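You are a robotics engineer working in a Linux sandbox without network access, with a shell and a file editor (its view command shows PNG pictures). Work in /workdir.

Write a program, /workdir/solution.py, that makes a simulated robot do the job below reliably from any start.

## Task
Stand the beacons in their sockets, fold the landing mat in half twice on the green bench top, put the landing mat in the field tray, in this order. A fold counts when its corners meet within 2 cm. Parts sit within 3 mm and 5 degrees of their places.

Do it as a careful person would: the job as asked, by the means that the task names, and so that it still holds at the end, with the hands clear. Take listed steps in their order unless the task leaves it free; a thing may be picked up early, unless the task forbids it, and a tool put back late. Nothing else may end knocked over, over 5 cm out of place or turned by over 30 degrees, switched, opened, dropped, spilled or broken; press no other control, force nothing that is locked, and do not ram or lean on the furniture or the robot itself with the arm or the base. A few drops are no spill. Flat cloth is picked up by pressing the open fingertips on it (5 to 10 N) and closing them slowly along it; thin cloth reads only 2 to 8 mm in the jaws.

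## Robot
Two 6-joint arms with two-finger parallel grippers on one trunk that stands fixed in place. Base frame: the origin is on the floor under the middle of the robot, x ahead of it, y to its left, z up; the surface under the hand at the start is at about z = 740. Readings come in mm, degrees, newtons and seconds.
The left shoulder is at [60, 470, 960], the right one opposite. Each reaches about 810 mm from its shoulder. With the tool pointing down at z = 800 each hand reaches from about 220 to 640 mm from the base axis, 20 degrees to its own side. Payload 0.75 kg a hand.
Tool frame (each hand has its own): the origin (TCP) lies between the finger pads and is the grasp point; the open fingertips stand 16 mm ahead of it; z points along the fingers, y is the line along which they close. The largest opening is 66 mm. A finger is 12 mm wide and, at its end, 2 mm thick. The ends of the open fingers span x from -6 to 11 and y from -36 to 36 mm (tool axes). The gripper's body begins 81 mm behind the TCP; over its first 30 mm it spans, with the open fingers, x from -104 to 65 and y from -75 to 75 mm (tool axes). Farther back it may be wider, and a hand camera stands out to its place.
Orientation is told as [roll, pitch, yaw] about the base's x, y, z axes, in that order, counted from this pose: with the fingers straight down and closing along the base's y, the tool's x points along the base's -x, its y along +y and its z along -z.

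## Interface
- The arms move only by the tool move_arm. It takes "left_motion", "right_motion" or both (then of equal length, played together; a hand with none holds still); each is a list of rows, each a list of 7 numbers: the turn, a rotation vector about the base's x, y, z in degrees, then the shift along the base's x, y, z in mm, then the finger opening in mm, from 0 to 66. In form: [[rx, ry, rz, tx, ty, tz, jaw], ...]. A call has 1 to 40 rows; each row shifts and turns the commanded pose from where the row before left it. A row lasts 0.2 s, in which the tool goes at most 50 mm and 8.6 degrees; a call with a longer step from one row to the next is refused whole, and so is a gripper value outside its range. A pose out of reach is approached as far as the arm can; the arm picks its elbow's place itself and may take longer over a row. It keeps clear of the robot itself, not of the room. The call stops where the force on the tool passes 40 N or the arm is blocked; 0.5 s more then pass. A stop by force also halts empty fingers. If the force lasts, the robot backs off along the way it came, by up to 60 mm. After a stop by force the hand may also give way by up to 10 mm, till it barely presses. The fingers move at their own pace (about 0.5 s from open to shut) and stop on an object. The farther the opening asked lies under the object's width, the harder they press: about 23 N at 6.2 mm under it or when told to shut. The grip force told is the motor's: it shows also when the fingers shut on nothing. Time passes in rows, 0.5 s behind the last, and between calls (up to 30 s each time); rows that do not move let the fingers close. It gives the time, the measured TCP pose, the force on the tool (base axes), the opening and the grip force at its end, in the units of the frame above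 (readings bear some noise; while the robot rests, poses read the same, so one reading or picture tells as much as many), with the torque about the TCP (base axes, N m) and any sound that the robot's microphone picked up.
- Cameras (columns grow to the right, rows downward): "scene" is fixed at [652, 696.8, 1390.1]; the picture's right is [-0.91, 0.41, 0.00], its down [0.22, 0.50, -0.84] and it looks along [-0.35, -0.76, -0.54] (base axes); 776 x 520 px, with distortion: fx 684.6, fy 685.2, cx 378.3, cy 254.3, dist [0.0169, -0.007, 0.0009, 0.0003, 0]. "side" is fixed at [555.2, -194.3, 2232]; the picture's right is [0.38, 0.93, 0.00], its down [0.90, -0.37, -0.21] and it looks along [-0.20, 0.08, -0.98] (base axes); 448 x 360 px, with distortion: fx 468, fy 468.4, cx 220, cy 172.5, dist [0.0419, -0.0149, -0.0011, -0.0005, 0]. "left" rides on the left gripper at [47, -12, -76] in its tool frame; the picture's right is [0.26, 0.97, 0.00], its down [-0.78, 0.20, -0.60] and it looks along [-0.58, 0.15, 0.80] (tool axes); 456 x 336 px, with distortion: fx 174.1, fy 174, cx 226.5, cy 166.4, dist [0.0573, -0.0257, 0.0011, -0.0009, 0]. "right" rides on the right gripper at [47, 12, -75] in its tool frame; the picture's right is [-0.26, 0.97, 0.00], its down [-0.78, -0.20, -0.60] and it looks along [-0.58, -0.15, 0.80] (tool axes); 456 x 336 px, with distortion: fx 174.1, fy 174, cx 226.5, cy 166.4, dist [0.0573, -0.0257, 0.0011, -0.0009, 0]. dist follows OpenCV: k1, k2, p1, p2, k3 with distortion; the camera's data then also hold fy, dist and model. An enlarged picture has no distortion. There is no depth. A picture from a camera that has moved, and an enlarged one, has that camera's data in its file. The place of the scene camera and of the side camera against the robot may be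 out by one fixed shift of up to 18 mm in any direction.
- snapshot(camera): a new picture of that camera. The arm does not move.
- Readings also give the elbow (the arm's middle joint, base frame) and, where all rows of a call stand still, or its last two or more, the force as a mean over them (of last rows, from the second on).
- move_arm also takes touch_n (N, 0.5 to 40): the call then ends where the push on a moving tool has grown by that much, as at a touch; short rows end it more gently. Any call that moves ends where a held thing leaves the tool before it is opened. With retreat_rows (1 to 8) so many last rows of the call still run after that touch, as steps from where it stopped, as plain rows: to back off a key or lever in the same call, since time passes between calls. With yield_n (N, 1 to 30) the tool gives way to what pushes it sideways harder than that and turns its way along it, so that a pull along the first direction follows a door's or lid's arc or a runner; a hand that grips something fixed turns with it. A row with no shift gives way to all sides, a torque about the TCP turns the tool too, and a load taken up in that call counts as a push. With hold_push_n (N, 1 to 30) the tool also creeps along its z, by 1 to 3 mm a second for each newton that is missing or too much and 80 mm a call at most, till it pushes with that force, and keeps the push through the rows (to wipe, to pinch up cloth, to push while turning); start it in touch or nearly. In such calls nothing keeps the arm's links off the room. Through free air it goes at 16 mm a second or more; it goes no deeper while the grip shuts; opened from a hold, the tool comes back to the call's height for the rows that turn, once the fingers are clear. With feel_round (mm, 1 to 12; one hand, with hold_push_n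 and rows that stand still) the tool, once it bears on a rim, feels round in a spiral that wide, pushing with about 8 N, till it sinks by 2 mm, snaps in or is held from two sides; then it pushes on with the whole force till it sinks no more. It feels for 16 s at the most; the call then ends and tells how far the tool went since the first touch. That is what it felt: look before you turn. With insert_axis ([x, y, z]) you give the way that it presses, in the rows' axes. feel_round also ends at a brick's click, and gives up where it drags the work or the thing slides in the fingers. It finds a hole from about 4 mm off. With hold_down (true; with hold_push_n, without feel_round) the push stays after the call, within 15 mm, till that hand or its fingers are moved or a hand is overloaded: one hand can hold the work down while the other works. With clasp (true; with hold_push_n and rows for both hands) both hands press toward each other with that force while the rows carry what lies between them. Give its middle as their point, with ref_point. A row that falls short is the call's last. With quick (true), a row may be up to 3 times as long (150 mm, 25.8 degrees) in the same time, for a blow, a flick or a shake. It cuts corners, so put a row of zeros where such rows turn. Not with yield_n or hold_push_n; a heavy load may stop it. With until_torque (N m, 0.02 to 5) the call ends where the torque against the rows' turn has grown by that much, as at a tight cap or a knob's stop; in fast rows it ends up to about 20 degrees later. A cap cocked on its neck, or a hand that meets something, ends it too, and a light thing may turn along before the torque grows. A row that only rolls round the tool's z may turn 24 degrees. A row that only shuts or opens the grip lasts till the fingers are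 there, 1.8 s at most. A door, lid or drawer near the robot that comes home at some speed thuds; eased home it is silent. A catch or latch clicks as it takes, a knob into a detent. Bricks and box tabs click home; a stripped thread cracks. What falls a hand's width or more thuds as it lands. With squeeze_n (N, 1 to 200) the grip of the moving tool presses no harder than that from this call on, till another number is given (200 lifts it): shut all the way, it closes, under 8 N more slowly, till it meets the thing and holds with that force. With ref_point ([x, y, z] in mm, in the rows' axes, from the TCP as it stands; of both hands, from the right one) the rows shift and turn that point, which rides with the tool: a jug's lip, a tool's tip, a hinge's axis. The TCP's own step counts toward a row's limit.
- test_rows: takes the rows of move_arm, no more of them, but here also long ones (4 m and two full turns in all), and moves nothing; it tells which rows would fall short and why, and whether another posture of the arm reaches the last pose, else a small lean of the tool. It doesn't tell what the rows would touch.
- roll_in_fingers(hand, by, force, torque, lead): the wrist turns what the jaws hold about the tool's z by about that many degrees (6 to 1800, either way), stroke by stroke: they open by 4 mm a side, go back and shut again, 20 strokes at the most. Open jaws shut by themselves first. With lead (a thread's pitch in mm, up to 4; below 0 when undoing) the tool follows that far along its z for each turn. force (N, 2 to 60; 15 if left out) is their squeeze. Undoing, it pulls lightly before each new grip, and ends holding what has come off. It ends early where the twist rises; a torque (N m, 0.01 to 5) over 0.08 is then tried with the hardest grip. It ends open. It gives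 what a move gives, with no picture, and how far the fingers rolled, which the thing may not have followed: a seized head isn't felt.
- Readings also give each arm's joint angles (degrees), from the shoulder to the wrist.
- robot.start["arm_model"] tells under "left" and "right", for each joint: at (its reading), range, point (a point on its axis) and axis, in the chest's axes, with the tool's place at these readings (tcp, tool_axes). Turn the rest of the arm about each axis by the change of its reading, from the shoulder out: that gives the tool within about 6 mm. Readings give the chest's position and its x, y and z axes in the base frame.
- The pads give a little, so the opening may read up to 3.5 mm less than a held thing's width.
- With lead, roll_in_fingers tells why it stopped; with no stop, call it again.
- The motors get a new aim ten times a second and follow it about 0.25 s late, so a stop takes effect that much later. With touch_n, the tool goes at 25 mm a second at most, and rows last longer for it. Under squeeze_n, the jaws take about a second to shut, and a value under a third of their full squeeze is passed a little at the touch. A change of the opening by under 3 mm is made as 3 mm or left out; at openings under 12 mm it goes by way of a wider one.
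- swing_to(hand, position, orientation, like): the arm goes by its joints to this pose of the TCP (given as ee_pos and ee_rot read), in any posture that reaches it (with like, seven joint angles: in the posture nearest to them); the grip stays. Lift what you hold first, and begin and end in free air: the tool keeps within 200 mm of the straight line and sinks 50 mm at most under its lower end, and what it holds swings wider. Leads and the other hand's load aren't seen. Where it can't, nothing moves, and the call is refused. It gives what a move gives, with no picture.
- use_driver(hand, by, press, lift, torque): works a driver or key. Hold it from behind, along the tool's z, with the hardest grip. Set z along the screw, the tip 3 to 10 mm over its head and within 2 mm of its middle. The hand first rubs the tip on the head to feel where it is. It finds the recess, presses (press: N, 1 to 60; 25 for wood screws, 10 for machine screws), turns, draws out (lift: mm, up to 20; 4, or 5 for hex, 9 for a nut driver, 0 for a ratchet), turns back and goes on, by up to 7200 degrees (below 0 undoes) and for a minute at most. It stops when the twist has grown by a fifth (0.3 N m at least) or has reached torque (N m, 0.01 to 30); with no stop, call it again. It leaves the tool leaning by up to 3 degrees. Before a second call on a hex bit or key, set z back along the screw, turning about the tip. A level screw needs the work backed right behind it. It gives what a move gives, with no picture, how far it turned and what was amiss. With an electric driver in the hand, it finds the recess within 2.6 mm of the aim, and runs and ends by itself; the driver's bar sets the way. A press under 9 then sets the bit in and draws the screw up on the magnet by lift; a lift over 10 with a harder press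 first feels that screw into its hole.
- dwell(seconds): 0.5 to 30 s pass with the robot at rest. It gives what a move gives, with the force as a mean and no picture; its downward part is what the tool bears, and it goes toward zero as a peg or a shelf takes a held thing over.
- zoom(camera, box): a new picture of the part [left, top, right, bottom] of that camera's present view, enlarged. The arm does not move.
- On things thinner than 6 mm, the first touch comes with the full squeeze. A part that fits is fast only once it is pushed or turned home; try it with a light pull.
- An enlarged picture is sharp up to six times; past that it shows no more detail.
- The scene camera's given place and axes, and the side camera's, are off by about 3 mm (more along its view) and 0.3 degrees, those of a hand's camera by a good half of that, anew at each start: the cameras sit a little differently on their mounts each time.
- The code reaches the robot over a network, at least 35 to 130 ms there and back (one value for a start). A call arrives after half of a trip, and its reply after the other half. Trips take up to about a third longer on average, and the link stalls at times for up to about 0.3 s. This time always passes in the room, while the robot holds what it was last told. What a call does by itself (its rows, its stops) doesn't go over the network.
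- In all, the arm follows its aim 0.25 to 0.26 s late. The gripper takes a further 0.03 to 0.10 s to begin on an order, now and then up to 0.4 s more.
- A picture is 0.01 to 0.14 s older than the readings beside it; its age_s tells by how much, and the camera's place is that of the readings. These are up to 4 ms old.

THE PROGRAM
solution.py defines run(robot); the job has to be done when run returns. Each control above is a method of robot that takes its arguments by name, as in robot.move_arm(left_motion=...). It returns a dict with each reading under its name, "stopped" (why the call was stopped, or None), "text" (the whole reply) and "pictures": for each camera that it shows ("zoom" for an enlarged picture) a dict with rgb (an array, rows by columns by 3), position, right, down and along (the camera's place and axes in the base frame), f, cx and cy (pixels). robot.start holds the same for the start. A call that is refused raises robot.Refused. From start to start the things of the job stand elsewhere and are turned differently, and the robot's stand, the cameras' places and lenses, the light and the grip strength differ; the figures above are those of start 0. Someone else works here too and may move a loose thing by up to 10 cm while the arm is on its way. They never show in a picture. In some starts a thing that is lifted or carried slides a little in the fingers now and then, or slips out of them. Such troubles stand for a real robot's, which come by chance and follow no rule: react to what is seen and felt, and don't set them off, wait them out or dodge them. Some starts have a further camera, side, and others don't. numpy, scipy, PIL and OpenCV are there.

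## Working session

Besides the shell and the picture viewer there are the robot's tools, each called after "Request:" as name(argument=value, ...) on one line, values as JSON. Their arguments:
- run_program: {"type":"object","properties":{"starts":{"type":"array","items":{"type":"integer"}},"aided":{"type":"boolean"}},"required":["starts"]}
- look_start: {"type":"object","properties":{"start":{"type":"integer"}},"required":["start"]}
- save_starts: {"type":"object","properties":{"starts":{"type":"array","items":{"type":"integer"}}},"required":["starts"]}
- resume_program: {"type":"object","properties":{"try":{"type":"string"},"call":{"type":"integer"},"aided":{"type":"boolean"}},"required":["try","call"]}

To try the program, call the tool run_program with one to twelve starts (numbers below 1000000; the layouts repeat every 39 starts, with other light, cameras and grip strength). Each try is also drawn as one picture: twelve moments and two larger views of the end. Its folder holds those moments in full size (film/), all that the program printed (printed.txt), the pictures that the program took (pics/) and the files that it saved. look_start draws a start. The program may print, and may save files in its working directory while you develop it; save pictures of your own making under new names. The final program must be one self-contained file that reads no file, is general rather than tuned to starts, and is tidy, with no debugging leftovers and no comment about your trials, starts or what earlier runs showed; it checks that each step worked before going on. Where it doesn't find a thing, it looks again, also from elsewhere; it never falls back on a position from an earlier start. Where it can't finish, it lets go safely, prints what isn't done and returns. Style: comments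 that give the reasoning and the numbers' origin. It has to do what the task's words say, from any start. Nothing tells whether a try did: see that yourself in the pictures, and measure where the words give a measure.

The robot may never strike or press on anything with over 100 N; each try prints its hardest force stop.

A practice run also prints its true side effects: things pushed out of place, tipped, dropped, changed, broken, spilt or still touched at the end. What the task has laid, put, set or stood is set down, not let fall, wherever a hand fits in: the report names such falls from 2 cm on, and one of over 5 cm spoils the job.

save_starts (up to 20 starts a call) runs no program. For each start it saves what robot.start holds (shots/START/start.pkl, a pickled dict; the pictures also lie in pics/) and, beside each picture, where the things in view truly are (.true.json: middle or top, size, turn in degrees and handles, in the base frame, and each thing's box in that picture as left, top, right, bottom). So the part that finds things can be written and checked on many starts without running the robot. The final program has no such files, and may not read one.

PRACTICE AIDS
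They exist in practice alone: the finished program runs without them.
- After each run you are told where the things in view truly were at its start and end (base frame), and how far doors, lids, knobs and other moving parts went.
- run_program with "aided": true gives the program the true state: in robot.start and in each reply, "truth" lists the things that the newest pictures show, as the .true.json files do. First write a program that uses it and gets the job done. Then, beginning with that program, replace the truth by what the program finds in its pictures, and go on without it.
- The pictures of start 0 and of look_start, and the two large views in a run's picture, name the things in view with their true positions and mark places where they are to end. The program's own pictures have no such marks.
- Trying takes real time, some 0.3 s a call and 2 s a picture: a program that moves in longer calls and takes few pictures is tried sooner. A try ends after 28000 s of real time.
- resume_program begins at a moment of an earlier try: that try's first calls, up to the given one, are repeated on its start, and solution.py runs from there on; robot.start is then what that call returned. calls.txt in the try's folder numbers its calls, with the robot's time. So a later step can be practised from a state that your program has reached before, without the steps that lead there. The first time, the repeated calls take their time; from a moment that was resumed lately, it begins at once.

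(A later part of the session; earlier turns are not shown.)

```bash
cd /workdir && cat dev/old_60_027.py | sed -n '100,220p'; cat dev/e19.py; for d in runs/027_start*; do echo "== $d"; grep -E "^(FOLD1|F1|HUNG|HANG|LAID2|F2|[A-Z0-9]+=|GAVE|VAR|PINCH)" $d/log.txt | cut -c1-200 | tail -n +3; done | head -170
```

```text
        for angles, reach in (((100, 80), 80), ((50,), 45)):
            self.move([arc(angle) for angle in angles], step=25.0)
            along = unit(targets["left"] - targets["right"])
            for side, out in OUTWARD.items():
                view = rig.hand_view(side)[0]
                tip = corner_near(view, targets[side], out * along - left_of(along), reach)
                targets[side] = targets[side] if tip is None else tip
                say('AIM', side, tip is not None, rnd(targets[side]), 'nearest true', rnd(min(own()[:, :2] - targets[side], key=norm)))  #DEV
        self.move([arc(28), over(5, 32)], step=18.0)
        self.move([over(0, 17)])
        rig.settle(over(0, 9), within=2.5, degrees=2, tries=2)
        self.check(SIDES)
        DEV['tips'] = {s: rig.tips(s) for s in SIDES}; dev_state(rig, 'BEFORE', hands=['right']); say('  aim', rnd(list(targets.values())), 'insets', rnd(list(insets.values())))  #DEV
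        rig.set_jaws(dict.fromkeys(SIDES, 10))
        back = at_height(left_of(unit(targets["left"] - targets["right"])), 0)
        rig.go({side: rig.pose(side).shifted(36 * back) for side in SIDES}, step=9.0)
        rig.rise(SIDES, 90, 20.0)
        return (targets["left"] + targets["right"]) / 2

    def fold_once(self):
        holds = self.take_near_edge()
        insets = {side: hold.inset for side, hold in holds.items()}
        span = MAT - sum(insets.values()) - 3
        self.spread(span)
        targets = {side: np.array([455.0, MIDLINE + 172 * out]) for side, out in OUTWARD.items()}
        return self.fold_over(targets, {side: inset + 1 for side, inset in insets.items()}, span + 3)

    def middle_holds(self, strip, lower_edge):
        """The strip is only 160 mm wide. The right hand stands upright near its open edge; the left
        leans in from the robot's side, as far as it takes to clear the right."""
        corners = sorted((c.tip for c in strip.corners()), key=lambda p: p[1])
        (crease_r, open_r), (crease_l, open_l) = sorted(corners[:2], key=lambda p: p[0]), sorted(corners[2:], key=lambda p: p[0])
        lengthwise = unit(crease_l + open_l - crease_r - open_r)
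        across = -left_of(lengthwise)

        def on_outline(point, sense):
            d = strip.outline - point
            return point + sense * np.max(sense * d[np.abs(d @ lengthwise) < 3] @ across) * across

        near, far = on_outline((crease_l + crease_r) / 2, -1) + 16 * across, on_outline((open_l + open_r) / 2, 1)
        far = far - (24 + np.clip((far - lower_edge) @ across, 0, 20)) * across
        near, far = near + DEV['shift'] * lengthwise, far + DEV['shift'] * lengthwise
        for lean in range(14, 46, 2):
            holds = {"left": Hold(near, across, lengthwise, 0.0, lean, DEV['midjaws'], on_edge=False),
                     "right": Hold(far, across, lengthwise, 0.0, -max(0, lean - 28) / 2, DEV['midjaws'], on_edge=False)}
            if gap_between(holds["left"].pose(), holds["right"].pose()) > 24:
                break
        say('F2 holds', rnd([h.edge for h in holds.values()]), lean, 'gap', rnd(gap_between(holds["left"].pose(), holds["right"].pose())), 'spare', rnd([reach_to_spare(s, holds[s].pose()) for s in SIDES]), 'stand', rnd(stand_clearance(holds['left'].pose())), 'true mid', rnd((own()[0] + own()[1]) / 2), rnd((own()[2] + own()[3]) / 2))  #DEV
        return holds

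    def fold_again(self, strip, lower_edge):
        rig = self.rig
        holds = self.middle_holds(strip, lower_edge)
        rig.go({side: hold.pose(130).shifted([0, 110 * OUTWARD[side], 0]) for side, hold in holds.items()}, step=48.0)
        holds = self.pincher.take(holds)
        span, (x, y) = norm((rig.tips("left") - rig.tips("right"))[:2]) + DEV['taut'], rig.tips("left")[:2]

        def both(y, height):
            return {side: reaching(side, np.array([x + (side == "right") * span, y, BENCH + height]), tool_axes(0, holds[side].lean), side == "right")
                    for side in SIDES}

        self.move([both(y, 70)], step=20.0)
        self.move([both(y, 160), both(60, 160)], step=25.0)
        rig.settle(both(60, 160), within=4, degrees=3, tries=2)
        dev_state(rig, 'HANG2')  #DEV
        for y, height in ((5, 120), (-50, 80), (-105, 34)):
            self.move([both(y, height)], step=20.0)
        rig.settle(both(-120, 12), within=4, degrees=3, tries=2)
        dev_state(rig, 'LAID2')  #DEV
        rig.set_jaws(dict.fromkeys(SIDES, 20))
        rig.rise(SIDES, 90, 20.0)

    def close_corners(self, packet, side, kind, floor=BENCH):
        rig = self.rig
        corners = [c.tip for c in packet.corners()]
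        k = int(np.argmax(np.sum(corners, 1)))
        tip, (spine, crease) = corners[k], (corners[k - 1], corners[(k + 1) % 4])
        diagonal = unit(unit(tip - spine) + unit(tip - crease))
        a, b = way(heading_of(diagonal) + 45), way(heading_of(diagonal) - 45)
        near = packet.outline[norm(packet.outline - tip) < 40]
        hull = np.max(near @ a) * a + np.max(near @ b) * b
        jaws = DEV['gjaws']
        if kind[0] == 'd':
            hold = Hold(tip, -left_of(diagonal), -diagonal, 0.0, jaws=jaws, outside=-5.0)
        elif kind[0] == 'v':
            hold = Hold(hull - 24 * diagonal, diagonal, left_of(diagonal), 0.0, jaws=jaws, on_edge=False)
        elif kind[0] == 'x':
            hold = Hold(hull - 16 * a, a if side == "right" else -a, -b, 0.0, jaws=jaws, outside=-5.0 if kind[1:] else 4.0)
        else:
            hold = Hold(hull - 16 * b, b, -a, 0.0, jaws=jaws, outside=-5.0 if kind[1:] else 4.0)
        hold = hold._replace(floor=floor).within_reach(side)
        say('G', kind, 'tip', rnd(tip), 'hull', rnd(hull), 'edge', rnd(hold.edge), 'lean', hold.lean)  #DEV
        self.pincher.pinch({side: hold})
        rig.rise([side], floor - BENCH + 10, 12.0)
        rig.set_jaws({side: 16})
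        rig.rise([side], 80, 20.0)

    # ---- into the tray

    def stow(self, packet):
        """Taken by its last crease, the packet trails with its layers in place."""
        rig, room = self.rig, self.room
        corners = sorted((c.tip for c in packet.corners()), key=lambda p: p[1])
        near, far = sorted(corners[:2], key=lambda p: p[0])
        along = way(np.clip(heading_of(far - near), -25, 25))
        inward = left_of(along)
        depth = (np.mean(corners[2:], 0) - (near + far) / 2) @ inward
        room.look_at_tray()
        self.pincher.take({"right": Hold((near + far) / 2, along, inward, 0.0, jaws=DEV['sjaws'], tilt=0.0, outside=6.0).within_reach("right")}, level=False)
        tray = room.tray

        def at(left, height):
            return {"right": tips_at(at_height(tray.middle + left * left_of(tray.ahead), BENCH + height), tool_axes(heading_of(tray.ahead)))}

        end = -(depth / 2 + 5)
        dev_state(rig, 'SPINE')  #DEV
        rig.rise(["right"], 25)
        self.move([at(235, 30), at(160, 58), at(0, 58), at(end + 15, 38)], step=15.0)
        rig.settle(at(end, 16), within=3, degrees=2)
        rig.set_jaws({"right": 20})
STARTS = [1, 17, 3, 6, 7, 20, 11, 14, 16, 19, 24, 33]
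def run(robot):
    try: job(robot)
    except Trouble as t: say('GAVE UP', t); print('GAVE UP', t)
def job(robot):
    n = STARTS.index(which(robot)); DEV['quiet'] = True
    DEV['beyond'] = dict(left=-5, right=11); DEV['shift'] = 4; DEV['midjaws'] = 58.0; DEV['taut'] = (0, 8)[n // 6]; DEV['gjaws'] = 50.0; DEV['sjaws'] = (30.0, 38.0)[n // 3 % 2]
    kinds = (('d', 'v'), ('x', 'y'), ('xo', 'yo'))[n % 3]
    say('VAR', kinds, DEV['taut'], DEV['sjaws'])
    rig = Rig(robot); room = Room(rig); room.survey(); set_frame(room, room.look_at_mat())
    Beacons(rig, room).run(); say('BEACONS done', rig.readings['clock'])
    f = Folding(rig, room)
    lower = f.fold_once()
    strip = f.look((200, -300), (600, 200)); t = own(); dev_state(rig, 'F1', (290, -250), (510, 130))
    say('FOLD1 err', rnd(t[0] - t[3]), rnd(t[1] - t[2]), 'open', opened())
    f.fold_again(strip, lower)
    def look(tag, low=(220, -280), high=(580, 180)):
        packet = f.look(low, high); c = own()[:, :2].mean(0) - 25; dev_state(rig, tag, c - 85, c + 85); report(tag + '='); return packet
    packet = look('F2')
    if spread(own()) > 90: raise Trouble('fold 2')
    DEV['down'] = True
    for k, kind in enumerate(kinds):
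        f.close_corners(packet, 'left', kind); packet = look('G%d' % k)
    DEV['down'] = False
    f.stow(packet); c = room.tray.middle; look('IN', c - 140, c + 140)
== runs/027_start1
F1 [[451, 105, 2], [484, -239, 10], [486, -244, 0], [440, 101, 0]] tips [[242, 617, 318], [242, -621, 311]] far 347 open 0.44
FOLD1 err [11, 4, 2] [-2, 5, 10] open 0.44
F2 holds [[356, -77], [454, -65]] 38 gap 28 spare [-10, 25] stand 57 true mid [468, -67, 6] [463, -72, 0]
PINCH [('left', 1.8, 21.1, 5, [359, -72, 755]), ('right', 2.1, 19.9, 5, [458, -60, 758])]
HANG2 [[473, 71, 39], [454, 46, 21], [461, 60, 9], [463, 60, 42]] tips [[360, 60, 162], [459, 61, 160]] far 33 open 0.07
LAID2 [[456, 7, 4], [438, 5, 0], [441, 23, 9], [447, -1, 3]] tips [[360, -121, 12], [457, -121, 9]] far 25 open 0.18
F2 [[459, 7, 3], [439, 5, 0], [443, 24, 10], [449, 0, 3]] tips [[240, 615, 328], [242, -618, 318]] far 25 open 0.19
F2= [[11, -2, 3], [-9, -4, 0], [-4, 15, 10], [1, -9, 3]] at [447, 9] spread 26 flat 25 open 0.19
G0= [[9, 0, 10], [0, 0, 0], [-14, 7, 6], [6, -6, 2]] at [438, 13] spread 25 flat 24 open 0.18
G1= [[10, 1, 3], [3, -5, 0], [-14, 8, 8], [0, -4, 4]] at [431, 18] spread 25 flat 25 open 0.17
PINCH [('right', 1.8, 21.1, 3, [405, -104, 755])]
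IN= [[13, -5, 5], [-4, 7, 5], [-13, 4, 15], [3, -6, 8]] at [443, -392] spread 29 flat 27 open 0.16
== runs/027_start11
F1 [[464, 113, 4], [481, -225, 5], [480, -229, 0], [461, 115, 0]] tips [[243, 620, 318], [241, -620, 312]] far 345 open 0.46
FOLD1 err [3, -2, 4] [1, 5, 5] open 0.46
F2 holds [[355, -57], [468, -54]] 34 gap 28 spare [16, 15] stand 61 true mid [472, -56, 4] [470, -57, 0]
PINCH [('left', 2.1, 19.7, 5, [360, -58, 758]), ('right', 2.1, 20.2, 4, [471, -49, 758])]
HANG2 [[456, 84, 30], [451, 44, 17], [464, 64, 16], [454, 73, 24]] tips [[360, 61, 163], [479, 60, 155]] far 15 open 0.07
LAID2 [[468, 5, 12], [458, 0, 0], [477, 6, 7], [462, 4, 8]] tips [[356, -121, 5], [479, -122, 10]] far 15 open 0.17
F2 [[472, 8, 12], [460, -1, 0], [480, 7, 9], [467, 8, 8]] tips [[236, 632, 294], [241, -621, 320]] far 13 open 0.19
F2= [[2, 2, 12], [-10, -6, 0], [10, 1, 9], [-3, 2, 8]] at [469, 6] spread 23 flat 22 open 0.19
G0= [[-6, 7, 1], [-1, 1, 0], [10, 2, 0], [-4, -9, 5]] at [453, -7] spread 19 flat 18 open 0.16
G1= [[-5, 7, 1], [-1, 0, 0], [10, 1, 0], [-4, -9, 6]] at [454, -7] spread 19 flat 18 open 0.16
PINCH [('right', 2.1, 19.1, 2, [421, -100, 760])]
IN= [[-6, -3, 10], [-7, 5, 8], [12, 7, 4], [1, -10, 8]] at [432, -414] spread 21 flat 20 open 0.15
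== runs/027_start14
F1 [[444, 117, 13], [462, -233, 9], [459, -238, 0], [442, 115, 0]] tips [[242, 619, 317], [243, -618, 311]] far 353 open 0.43
FOLD1 err [2, 2, 13] [3, 5, 9] open 0.43
F2 holds [[348, -68], [445, -58]] 38 gap 28 spare [4, 27] stand 49 true mid [453, -58, 11] [451, -62, 0]
PINCH [('left', 1.9, 17.6, 4, [354, -75, 763]), ('right', 1.9, 17.8, 4, [448, -52, 758])]
HANG2 [[440, 84, 14], [428, 46, 23], [402, 49, 0], [404, 55, 0]] tips [[354, 60, 162], [458, 59, 150]] far 6 open 0.07
LAID2 [[461, 15, 2], [438, -3, 8], [400, 17, 0], [398, 18, 1]] tips [[353, -120, 10], [457, -122, 11]] far 2 open 0.19
F2 [[467, 15, 1], [443, 0, 1], [403, 21, 0], [401, 22, 0]] tips [[239, 615, 327], [242, -617, 320]] far 2 open 0.2
F2= [[39, 1, 1], [14, -15, 1], [-25, 7, 0], [-27, 8, 0]] at [428, 15] spread 66 flat 66 open 0.2
G0= [[17, -6, 0], [11, -16, 0], [-9, 9, 0], [-20, 13, 0]] at [443, 14] spread 42 flat 42 open 0.18
G1= [[21, -24, 24], [2, -8, 0], [-6, 13, 0], [-17, 19, 0]] at [442, 16] spread 63 flat 58 open 0.18
PINCH [('right', 1.9, 17.8, 1, [408, -100, 760])]
IN= [[41, -30, 29], [-10, -16, 5], [-13, 19, 4], [-18, 27, 4]] at [414, -437] spread 86 flat 82 open 0.16
== runs/027_start16
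F1 [[421, 109, 1], [470, -234, 6], [465, -243, 0], [428, 112, 0]] tips [[242, 617, 316], [243, -620, 310]] far 356 open 0.4
FOLD1 err [-7, -3, 1] [5, 9, 6] open 0.4
F2 holds [[330, -80], [433, -60]] 36 gap 28 spare [-8, 39] stand 33 true mid [445, -63, 4] [446, -66, 0]
PINCH [('left', 1.9, 20.2, 4, [333, -78, 755]), ('right', 2.2, 20.4, 3, [436, -55, 757])]
HANG2 [[479, 80, 27], [423, 39, 16], [442, 53, 28], [454, 67, 21]] tips [[333, 62, 162], [448, 61, 159]] far 19 open 0.08
LAID2 [[459, 17, 0], [409, -1, 0], [434, -1, 3], [445, 14, 0]] tips [[333, -121, 11], [445, -122, 10]] far 18 open 0.18
F2 [[464, 14, 0], [409, -1, 0], [435, -1, 1], [450, 13, 0]] tips [[237, 620, 321], [242, -616, 314]] far 19 open 0.19
F2= [[25, 7, 0], [-31, -7, 0], [-5, -7, 1], [11, 6, 0]] at [440, 6] spread 57 flat 57 open 0.19
G0= [[20, 9, 0], [-10, -5, 0], [-9, -9, 5], [-1, 5, 0]] at [438, 4] spread 33 flat 33 open 0.18
G1= [[6, 15, 0], [-5, -1, 0], [2, 2, 3], [-4, -15, 2]] at [437, -12] spread 32 flat 32 open 0.16
PINCH [('right', 2.2, 19.9, 1, [402, -113, 761])]
IN= [[4, 19, 4], [-5, -3, 4], [5, -1, 9], [-5, -16, 5]] at [445, -410] spread 35 flat 35 open 0.16
== runs/027_start17
F1 [[440, 113, 8], [454, -237, 10], [457, -238, 0], [441, 111, 0]] tips [[242, 620, 317], [242, -617, 309]] far 348 open 0.43
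FOLD1 err [-1, 2, 8] [-3, 1, 10] open 0.43
F2 holds [[340, -53], [436, -58]] 38 gap 26 spare [23, 34] stand 42 true mid [447, -62, 9] [449, -64, 0]
PINCH [('left', 2.0, 22.4, 5, [344, -57, 758]), ('right', 1.8, 22.3, 3, [436, -53, 756])]
HANG2 [[425, 74, 31], [422, 26, 22], [433, 64, 0], [408, 56, 19]] tips [[344, 61, 162], [436, 59, 162]] far 32 open 0.08
LAID2 [[419, 14, 17], [419, 10, 9], [427, 36, 24], [408, 17, 11]] tips [[344, -121, 12], [437, -120, 12]] far 29 open 0.18
F2 [[422, 14, 18], [421, 9, 9], [428, 37, 23], [412, 17, 11]] tips [[239, 616, 324], [241, -615, 318]] far 28 open 0.19
F2= [[1, -5, 18], [0, -10, 9], [7, 18, 23], [-9, -2, 11]] at [421, 19] spread 32 flat 29 open 0.19
G0= [[11, -5, 14], [6, -8, 5], [-11, 16, 7], [-6, -2, 18]] at [425, 20] spread 31 flat 30 open 0.18
G1= [[-1, 7, 9], [6, -1, 1], [-1, -1, 12], [-4, -6, 17]] at [419, 24] spread 20 flat 13 open 0.17
PINCH [('right', 2.0, 22.1, 0, [392, -101, 755])]
IN= [[5, 9, 16], [6, -1, 9], [-8, 1, 22], [-4, -8, 24]] at [447, -389] spread 21 flat 19 open 0.16
== runs/027_start19
F1 [[437, 111, 11], [467, -236, 10], [463, -235, 0], [439, 111, 0]] tips [[240, 618, 316], [242, -619, 311]] far 347 open 0.42
FOLD1 err [-2, 0, 11] [4, -1, 10] open 0.42
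F2 holds [[350, -65], [448, -58]] 38 gap 29 spare [7, 25] stand 51 true mid [452, -62, 10] [451, -62, 0]
PINCH [('left', 2.3, 18.6, 6, [356, -70, 759]), ('right', 2.1, 21.1, 2, [449, -54, 757])]
HANG2 [[454, 72, 44], [425, 21, 40], [450, 40, 30], [441, 55, 41]] tips [[356, 61, 165], [457, 62, 161]] far 20 open 0.08
LAID2 [[456, 4, 10], [425, -23, 0], [449, -8, 0], [434, 0, 0]] tips [[351, -121, 1], [459, -123, 8]] far 17 open 0.16
F2 [[463, 8, 9], [428, -22, 0], [457, -7, 2], [441, 8, 0]] tips [[236, 612, 326], [244, -618, 320]] far 22 open 0.17
F2= [[16, 11, 9], [-19, -19, 0], [10, -4, 2], [-6, 11, 0]] at [447, -3] spread 47 flat 46 open 0.17
G0= [[4, 9, 4], [-8, -4, 0], [1, -14, 4], [3, 10, 0]] at [444, -6] spread 25 flat 24 open 0.16
G1= [[5, 9, 4], [-8, -4, 0], [0, -14, 4], [4, 10, 0]] at [444, -6] spread 25 flat 24 open 0.16
PINCH [('right', 2.1, 23.0, 0, [416, -90, 759])]
IN= [[3, 10, 9], [-4, 4, 4], [5, -20, 7], [-3, 7, 4]] at [440, -429] spread 30 flat 30 open 0.14
== runs/027_start20
F1 [[440, 104, 7], [465, -233, 4], [461, -240, 0], [446, 111, 0]] tips [[240, 616, 317], [239, -622, 312]] far 350 open 0.45
FOLD1 err [-6, -7, 7] [4, 7, 4] open 0.45
F2 holds [[354, -56], [448, -62]] 38 gap 25 spare [17, 28] stand 56 true mid [452, -64, 6] [453, -64, 0]
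PINCH [('left', 1.9, 19.9, 4, [357, -59, 760]), ('right', 1.9, 20.3, 4, [453, -56, 760])]
HANG2 [[413, 88, 22], [426, 34, 8], [431, 51, 0], [409, 74, 5]] tips [[358, 62, 161], [450, 59, 146]] far 32 open 0.09
LAID2 [[456, 7, 16], [429, -5, 9], [448, 21, 0], [436, 18, 14]] tips [[356, -119, 3], [454, -122, 12]] far 18 open 0.17
F2 [[466, 10, 11], [431, -5, 9], [455, 23, 0], [444, 21, 11]] tips [[236, 612, 330], [242, -616, 318]] far 15 open 0.18
F2= [[17, -2, 11], [-18, -17, 9], [6, 11, 0], [-5, 9, 11]] at [449, 12] spread 38 flat 38 open 0.18
G0= [[11, 1, 1], [-9, -17, 1], [1, 9, 5], [-2, 7, 9]] at [447, 9] spread 28 flat 28 open 0.16
G1= [[8, -8, 1], [-13, -10, 0], [6, 5, 2], [-1, 13, 7]] at [451, 0] spread 26 flat 25 open 0.14
PINCH [('right', 2.2, 20.2, -1, [423, -83, 763])]
IN= [[-2, -6, 5], [-3, -2, 4], [8, 1, 8], [-3, 7, 11]] at [452, -476] spread 14 flat 13 open 0.13
== runs/027_start24
F1 [[471, 113, 0], [478, -233, 10], [471, -230, 0], [466, 107, 0]] tips [[243, 618, 319], [241, -616, 310]] far 336 open 0.42
FOLD1 err [5, 6, 0] [7, -3, 10] open 0.42
F2 holds [[362, -59], [458, -55]] 38 gap 26 spare [14, 17] stand 60 true mid [475, -60, 5] [469, -61, 0]
PINCH [('left', 1.8, 20.1, 5, [366, -63, 755]), ('right', 1.8, 20.0, 1, [459, -50, 759])]
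HANG2 [[466, 91, 39], [411, 18, 27], [402, 42, 0], [348, 53, 0]] tips [[366, 62, 160], [468, 62, 162]] far 55 open 0.13
LAID2 [[461, 9, 0], [382, -28, 5], [385, 30, 4], [333, 32, 0]] tips [[364, -120, 7], [469, -121, 12]] far 52 open 0.2
F2 [[477, 12, 0], [384, -27, 2], [389, 34, 7], [333, 39, 3]] tips [[236, 614, 329], [241, -620, 319]] far 56 open 0.21
F2= [[81, -2, 0], [-12, -41, 2], [-7, 19, 7], [-63, 24, 3]] at [396, 15] spread 147 flat 146 open 0.21
GAVE UP fold 2
== runs/027_start3
F1 [[475, 107, 3], [440, -240, 7], [452, -240, 0], [459, 111, 0]] tips [[242, 618, 315], [244, -615, 309]] far 350 open 0.43
FOLD1 err [16, -4, 3] [-12, 0, 7] open 0.43
F2 holds [[349, -62], [442, -59]] 38 gap 25 spare [25, 33] stand 51 true mid [458, -66, 5] [456, -64, 0]
PINCH [('left', 1.6, 18.4, 4, [352, -71, 761]), ('right', 1.8, 20.0, 1, [445, -53, 760])]
HANG2 [[462, 89, 45], [421, 49, 19], [417, 14, 0], [396, 23, 0]] tips [[352, 61, 165], [446, 62, 162]] far 22 open 0.11
LAID2 [[476, 9, 3], [389, 15, 0], [391, -7, 0], [364, 27, 0]] tips [[351, -119, 5], [446, -120, 12]] far 43 open 0.2
F2 [[482, 6, 4], [391, 16, 0], [393, -8, 0], [368, 30, 1]] tips [[240, 613, 328], [240, -618, 318]] far 45 open 0.21
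F2= [[74, -5, 4], [-18, 5, 0], [-15, -19, 0], [-41, 19, 1]] at [409, 11] spread 117 flat 117 open 0.21
GAVE UP fold 2
== runs/027_start33
F1 [[439, 108, 17], [475, -232, 11], [470, -233, 0], [432, 110, 0]] tips [[242, 617, 320], [244, -618, 311]] far 345 open 0.43
FOLD1 err [7, -2, 17] [5, 1, 11] open 0.43
F2 holds [[361, -66], [449, -64]] 40 gap 25 spare [-1, 25] stand 54 true mid [457, -62, 14] [451, -62, 0]
PINCH [('left', 1.7, 23.2, 3, [364, -73, 756]), ('right', 1.7, 23.1, 3, [452, -60, 759])]
HANG2 [[428, 87, 31], [416, 25, 21], [414, 37, 0], [405, 44, 14]] tips [[365, 62, 162], [461, 61, 161]] far 18 open 0.09
LAID2 [[433, 6, 18], [389, -25, 0], [396, 7, 0], [397, 0, 3]] tips [[363, -120, 9], [457, -123, 4]] far 7 open 0.17
F2 [[437, 12, 14], [390, -27, 0], [399, 9, 0], [399, 4, 1]] tips [[240, 616, 326], [243, -617, 322]] far 5 open 0.18
F2= [[31, 13, 14], [-16, -27, 0], [-7, 10, 0], [-7, 5, 1]] at [406, 0] spread 63 flat 61 open 0.18
G0= [[10, 9, 6], [-15, -27, 0], [2, 12, 0], [3, 5, 0]] at [409, 0] spread 44 flat 44 open 0.16
G1= [[10, -8, 14], [-15, -19, 0], [2, 16, 0], [3, 12, 0]] at [409, 5] spread 39 flat 39 open 0.16
PINCH [('right', 2.2, 23.3, 2, [418, -95, 762])]
IN= [[7, -14, 8], [-17, -1, 4], [6, 10, 4], [3, 5, 6]] at [439, -420] spread 28 flat 27 open 0.14
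== runs/027_start6
F1 [[420, 106, 16], [445, -240, 5], [451, -235, 0], [422, 101, 1]] tips [[244, 619, 319], [238, -617, 310]] far 337 open 0.42
FOLD1 err [-2, 5, 15] [-6, -5, 5] open 0.42
F2 holds [[340, -66], [425, -68]] 42 gap 27 spare [7, 42] stand 39 true mid [432, -67, 10] [436, -67, 0]
PINCH [('left', 1.9, 20.2, 5, [345, -66, 759]), ('right', 1.9, 18.7, 5, [430, -61, 761])]
HANG2 [[412, 82, 25], [413, 40, 22], [449, 44, 27], [424, 56, 34]] tips [[346, 60, 164], [430, 61, 159]] far 28 open 0.07
LAID2 [[408, 12, 19], [398, 8, 1], [431, 5, 7], [411, -6, 6]] tips [[346, -121, 12], [429, -119, 12]] far 22 open 0.15
F2 [[408, 18, 17], [399, 8, 0], [430, 8, 6], [412, 0, 6]] tips [[241, 615, 325], [239, -618, 319]] far 19 open 0.17
F2= [[-4, 10, 17], [-13, -1, 0], [18, -1, 6], [0, -9, 6]] at [412, 9] spread 32 flat 31 open 0.17
G0= [[-15, -3, 16], [1, 20, 0], [9, -10, 1], [4, -8, 5]] at [404, -6] spread 31 flat 30 open 0.15
G1= [[-16, -4, 17], [6, 15, 0], [6, -8, 2], [4, -4, 5]] at [399, -3] spread 33 flat 28 open 0.15
PINCH [('right', 2.2, 19.0, 2, [381, -93, 756])]
IN= [[-12, 1, 22], [0, 19, 4], [5, -11, 6], [7, -9, 6]] at [438, -434] spread 30 flat 29 open 0.13
== runs/027_start7
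F1 [[439, 107, 4], [467, -237, 12], [470, -238, 3], [451, 110, 3]] tips [[244, 617, 321], [241, -619, 311]] far 348 open 0.43
FOLD1 err [-12, -3, 1] [-3, 1, 9] open 0.43
F2 holds [[347, -67], [448, -61]] 36 gap 26 spare [8, 31] stand 50 true mid [453, -65, 8] [460, -64, 3]
PINCH [('left', 1.8, 19.6, 4, [350, -69, 755]), ('right', 1.8, 20.0, 4, [454, -54, 760])]
HANG2 [[470, 88, 15], [426, 47, 13], [353, -25, 0], [384, 5, 0]] tips [[349, 61, 161], [454, 59, 155]] far 43 open 0.13
LAID2 [[443, 14, 2], [411, 0, 0], [349, -29, 7], [341, 26, 0]] tips [[350, -119, 9], [452, -121, 12]] far 56 open 0.22
F2 [[451, 14, 3], [413, 0, 0], [349, -28, 7], [344, 31, 0]] tips [[237, 616, 320], [241, -615, 319]] far 59 open 0.23
F2= [[62, 10, 3], [24, -4, 0], [-40, -32, 7], [-45, 27, 0]] at [389, 5] spread 111 flat 111 open 0.23
GAVE UP fold 2
```

```bash
cd /workdir && ls runs/027_start3 runs/029_start3 | head -120; cat dev/kv.py
```

```text
runs/027_start3:
calls.txt
d001_fit_scene.png
d002_mat.png
d003_fit_right.png
d004_fit_right.png
d005_fit_right.png
d006_fit_right.png
d007_fit_right.png
d008_fit_right.png
d009_fit_right.png
d010_fit_right.png
d011_fit_right.png
d012_fit_right.png
d013_fit_right.png
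d014_fit_right.png
d015_fit_right.png
d016_fit_right.png
d017_fit_right.png
d018_fit_right.png
d019_fit_right.png
d020_fit_right.png
d021_fit_right.png
d022_fit_right.png
d023_fit_right_BAD.png
d024_fit_right.png
d025_fit_right.png
d026_fit_right.png
d027_fit_right.png
d028_fit_right.png
d029_mat.png
d030_fit_left.png
d031_corner.png
d032_fit_right.png
d033_corner.png
d034_fit_left.png
d035_edge.png
d036_fit_right.png
d037_edge.png
d038_corner.png
d039_corner.png
d040_corner.png
d041_corner.png
d042_mat.png
d043_fit_left.png
d044_fit_right.png
d045_fit_left.png
d046_fit_right.png
d047_mat.png
film
film.png
k01_LAID.pkl
k02_BEFORE.pkl
k03_F1.pkl
k04_HANG2.pkl
k05_LAID2.pkl
k06_F2.pkl
log.txt
pics
printed.txt
solution.py

runs/029_start3:
calls.txt
d001_fit_scene.png
d002_mat.png
d003_fit_right.png
d004_fit_right.png
d005_fit_right.png
d006_fit_right.png
d007_fit_right.png
d008_fit_right.png
d009_fit_right.png
d010_fit_right.png
d011_fit_right.png
d012_fit_right.png
d013_fit_right.png
d014_fit_right.png
d015_fit_right.png
d016_fit_right.png
d017_fit_right.png
d018_fit_right.png
d019_fit_right.png
d020_fit_right.png
d021_fit_right.png
d022_fit_right.png
d023_fit_right.png
d024_fit_right.png
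d025_fit_right.png
d026_fit_right.png
d027_mat.png
d028_fit_left.png
d029_corner.png
d030_fit_right.png
d031_corner.png
d032_fit_left.png
d033_edge.png
d034_fit_right.png
d035_edge.png
d036_corner.png
d037_corner.png
d038_corner.png
d039_corner.png
d040_mat.png
d041_fit_left.png
d042_fit_right.png
d043_fit_left.png
d044_fit_right.png
d045_mat.png
d046_fit_left.png
d047_fit_left.png
d048_mat.png
d049_fit_right.png
d050_fit_right.png
d051_mat.png
d052_fit_right.png
d053_edge.png
d054_fit_right.png
d055_edge.png
d056_mat.png
#!/usr/bin/env python3
"""kv.py ncols width view_index pkl... -> view/a.png (view_index may be a comma list; pN = plan of view N)"""
import sys, pickle, cv2, numpy as np, os
exec(open('/workdir/dev/lib.py').read())
def load(f):
    d = pickle.load(open(f, 'rb')); vs = []
    for w in d['views']:
        v = View.__new__(View); v.__dict__.update(w); vs.append(v)
    d['views'] = vs; return d
if __name__ == '__main__':
    nc, w, idx = int(sys.argv[1]), int(sys.argv[2]), sys.argv[3].split(','); ims = []
    for f in sys.argv[4:]:
        d = load(f)
        for i in idx:
            if i[0] == 'p':
                v = d['views'][int(i[1:])]; o = d['own'][:, :2]; c = (o.min(0) + o.max(0)) / 2; h = np.array([max(130, np.ptp(o[:, 0]) / 2 + 50), max(130, np.ptp(o[:, 1]) / 2 + 40)])
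                if 'fold1' in f: c[0] += 70
                if 'fold2' in f or 'gath' in f or 'end' in f: c += [60, -60]
                P = Plan([v], c - h, c + h); im = np.clip(P.rgb, 0, 255).astype(np.uint8)
                for k, p in enumerate(o): cv2.circle(im, tuple(int(x) for x in p - P.low), 2, [(0, 0, 255), (0, 255, 255), (255, 0, 255), (255, 255, 0)][k], -1)
                im = np.ascontiguousarray(im.transpose(1, 0, 2)[::-1, ::-1])
            else: im = d['views'][int(i)].rgb
            im = cv2.resize(im[..., ::-1], (w, int(im.shape[0] * w / im.shape[1])), interpolation=cv2.INTER_AREA if w < im.shape[1] else cv2.INTER_CUBIC)
            cv2.putText(im, f.split('/')[-2].split('start')[-1] + ' ' + os.path.basename(f)[:-4], (3, 14), 0, 0.45, (0, 255, 255), 1); ims.append(im)
    H = max(i.shape[0] for i in ims); ims = [np.pad(i, ((0, H - i.shape[0]), (0, 0), (0, 0))) for i in ims]
    while len(ims) % nc: ims.append(np.zeros_like(ims[0]))
    cv2.imwrite('/workdir/view/a.png', np.vstack([np.hstack(ims[r:r + nc]) for r in range(0, len(ims), nc)]))
```

```bash
cd /workdir && python3 dev/kv.py 6 300 p0 $(for s in 1 11 16 17 19 20; do echo runs/027_start$s/k03_F1.pkl; done) $(for s in 1 11 16 17 19 20; do echo runs/027_start$s/k06_F2.pkl; done) && cp view/a.png view/b.png && python3 dev/kv.py 3 600 0 $(for s in 1 11 16 17 19 20; do echo runs/027_start$s/k04_HANG2.pkl; done); python3 dev/kv.py 3 600 1 $(for s in 1 11 16 17 19 20; do echo runs/027_start$s/k06_F2.pkl; done)
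```

```text
(no output)
```

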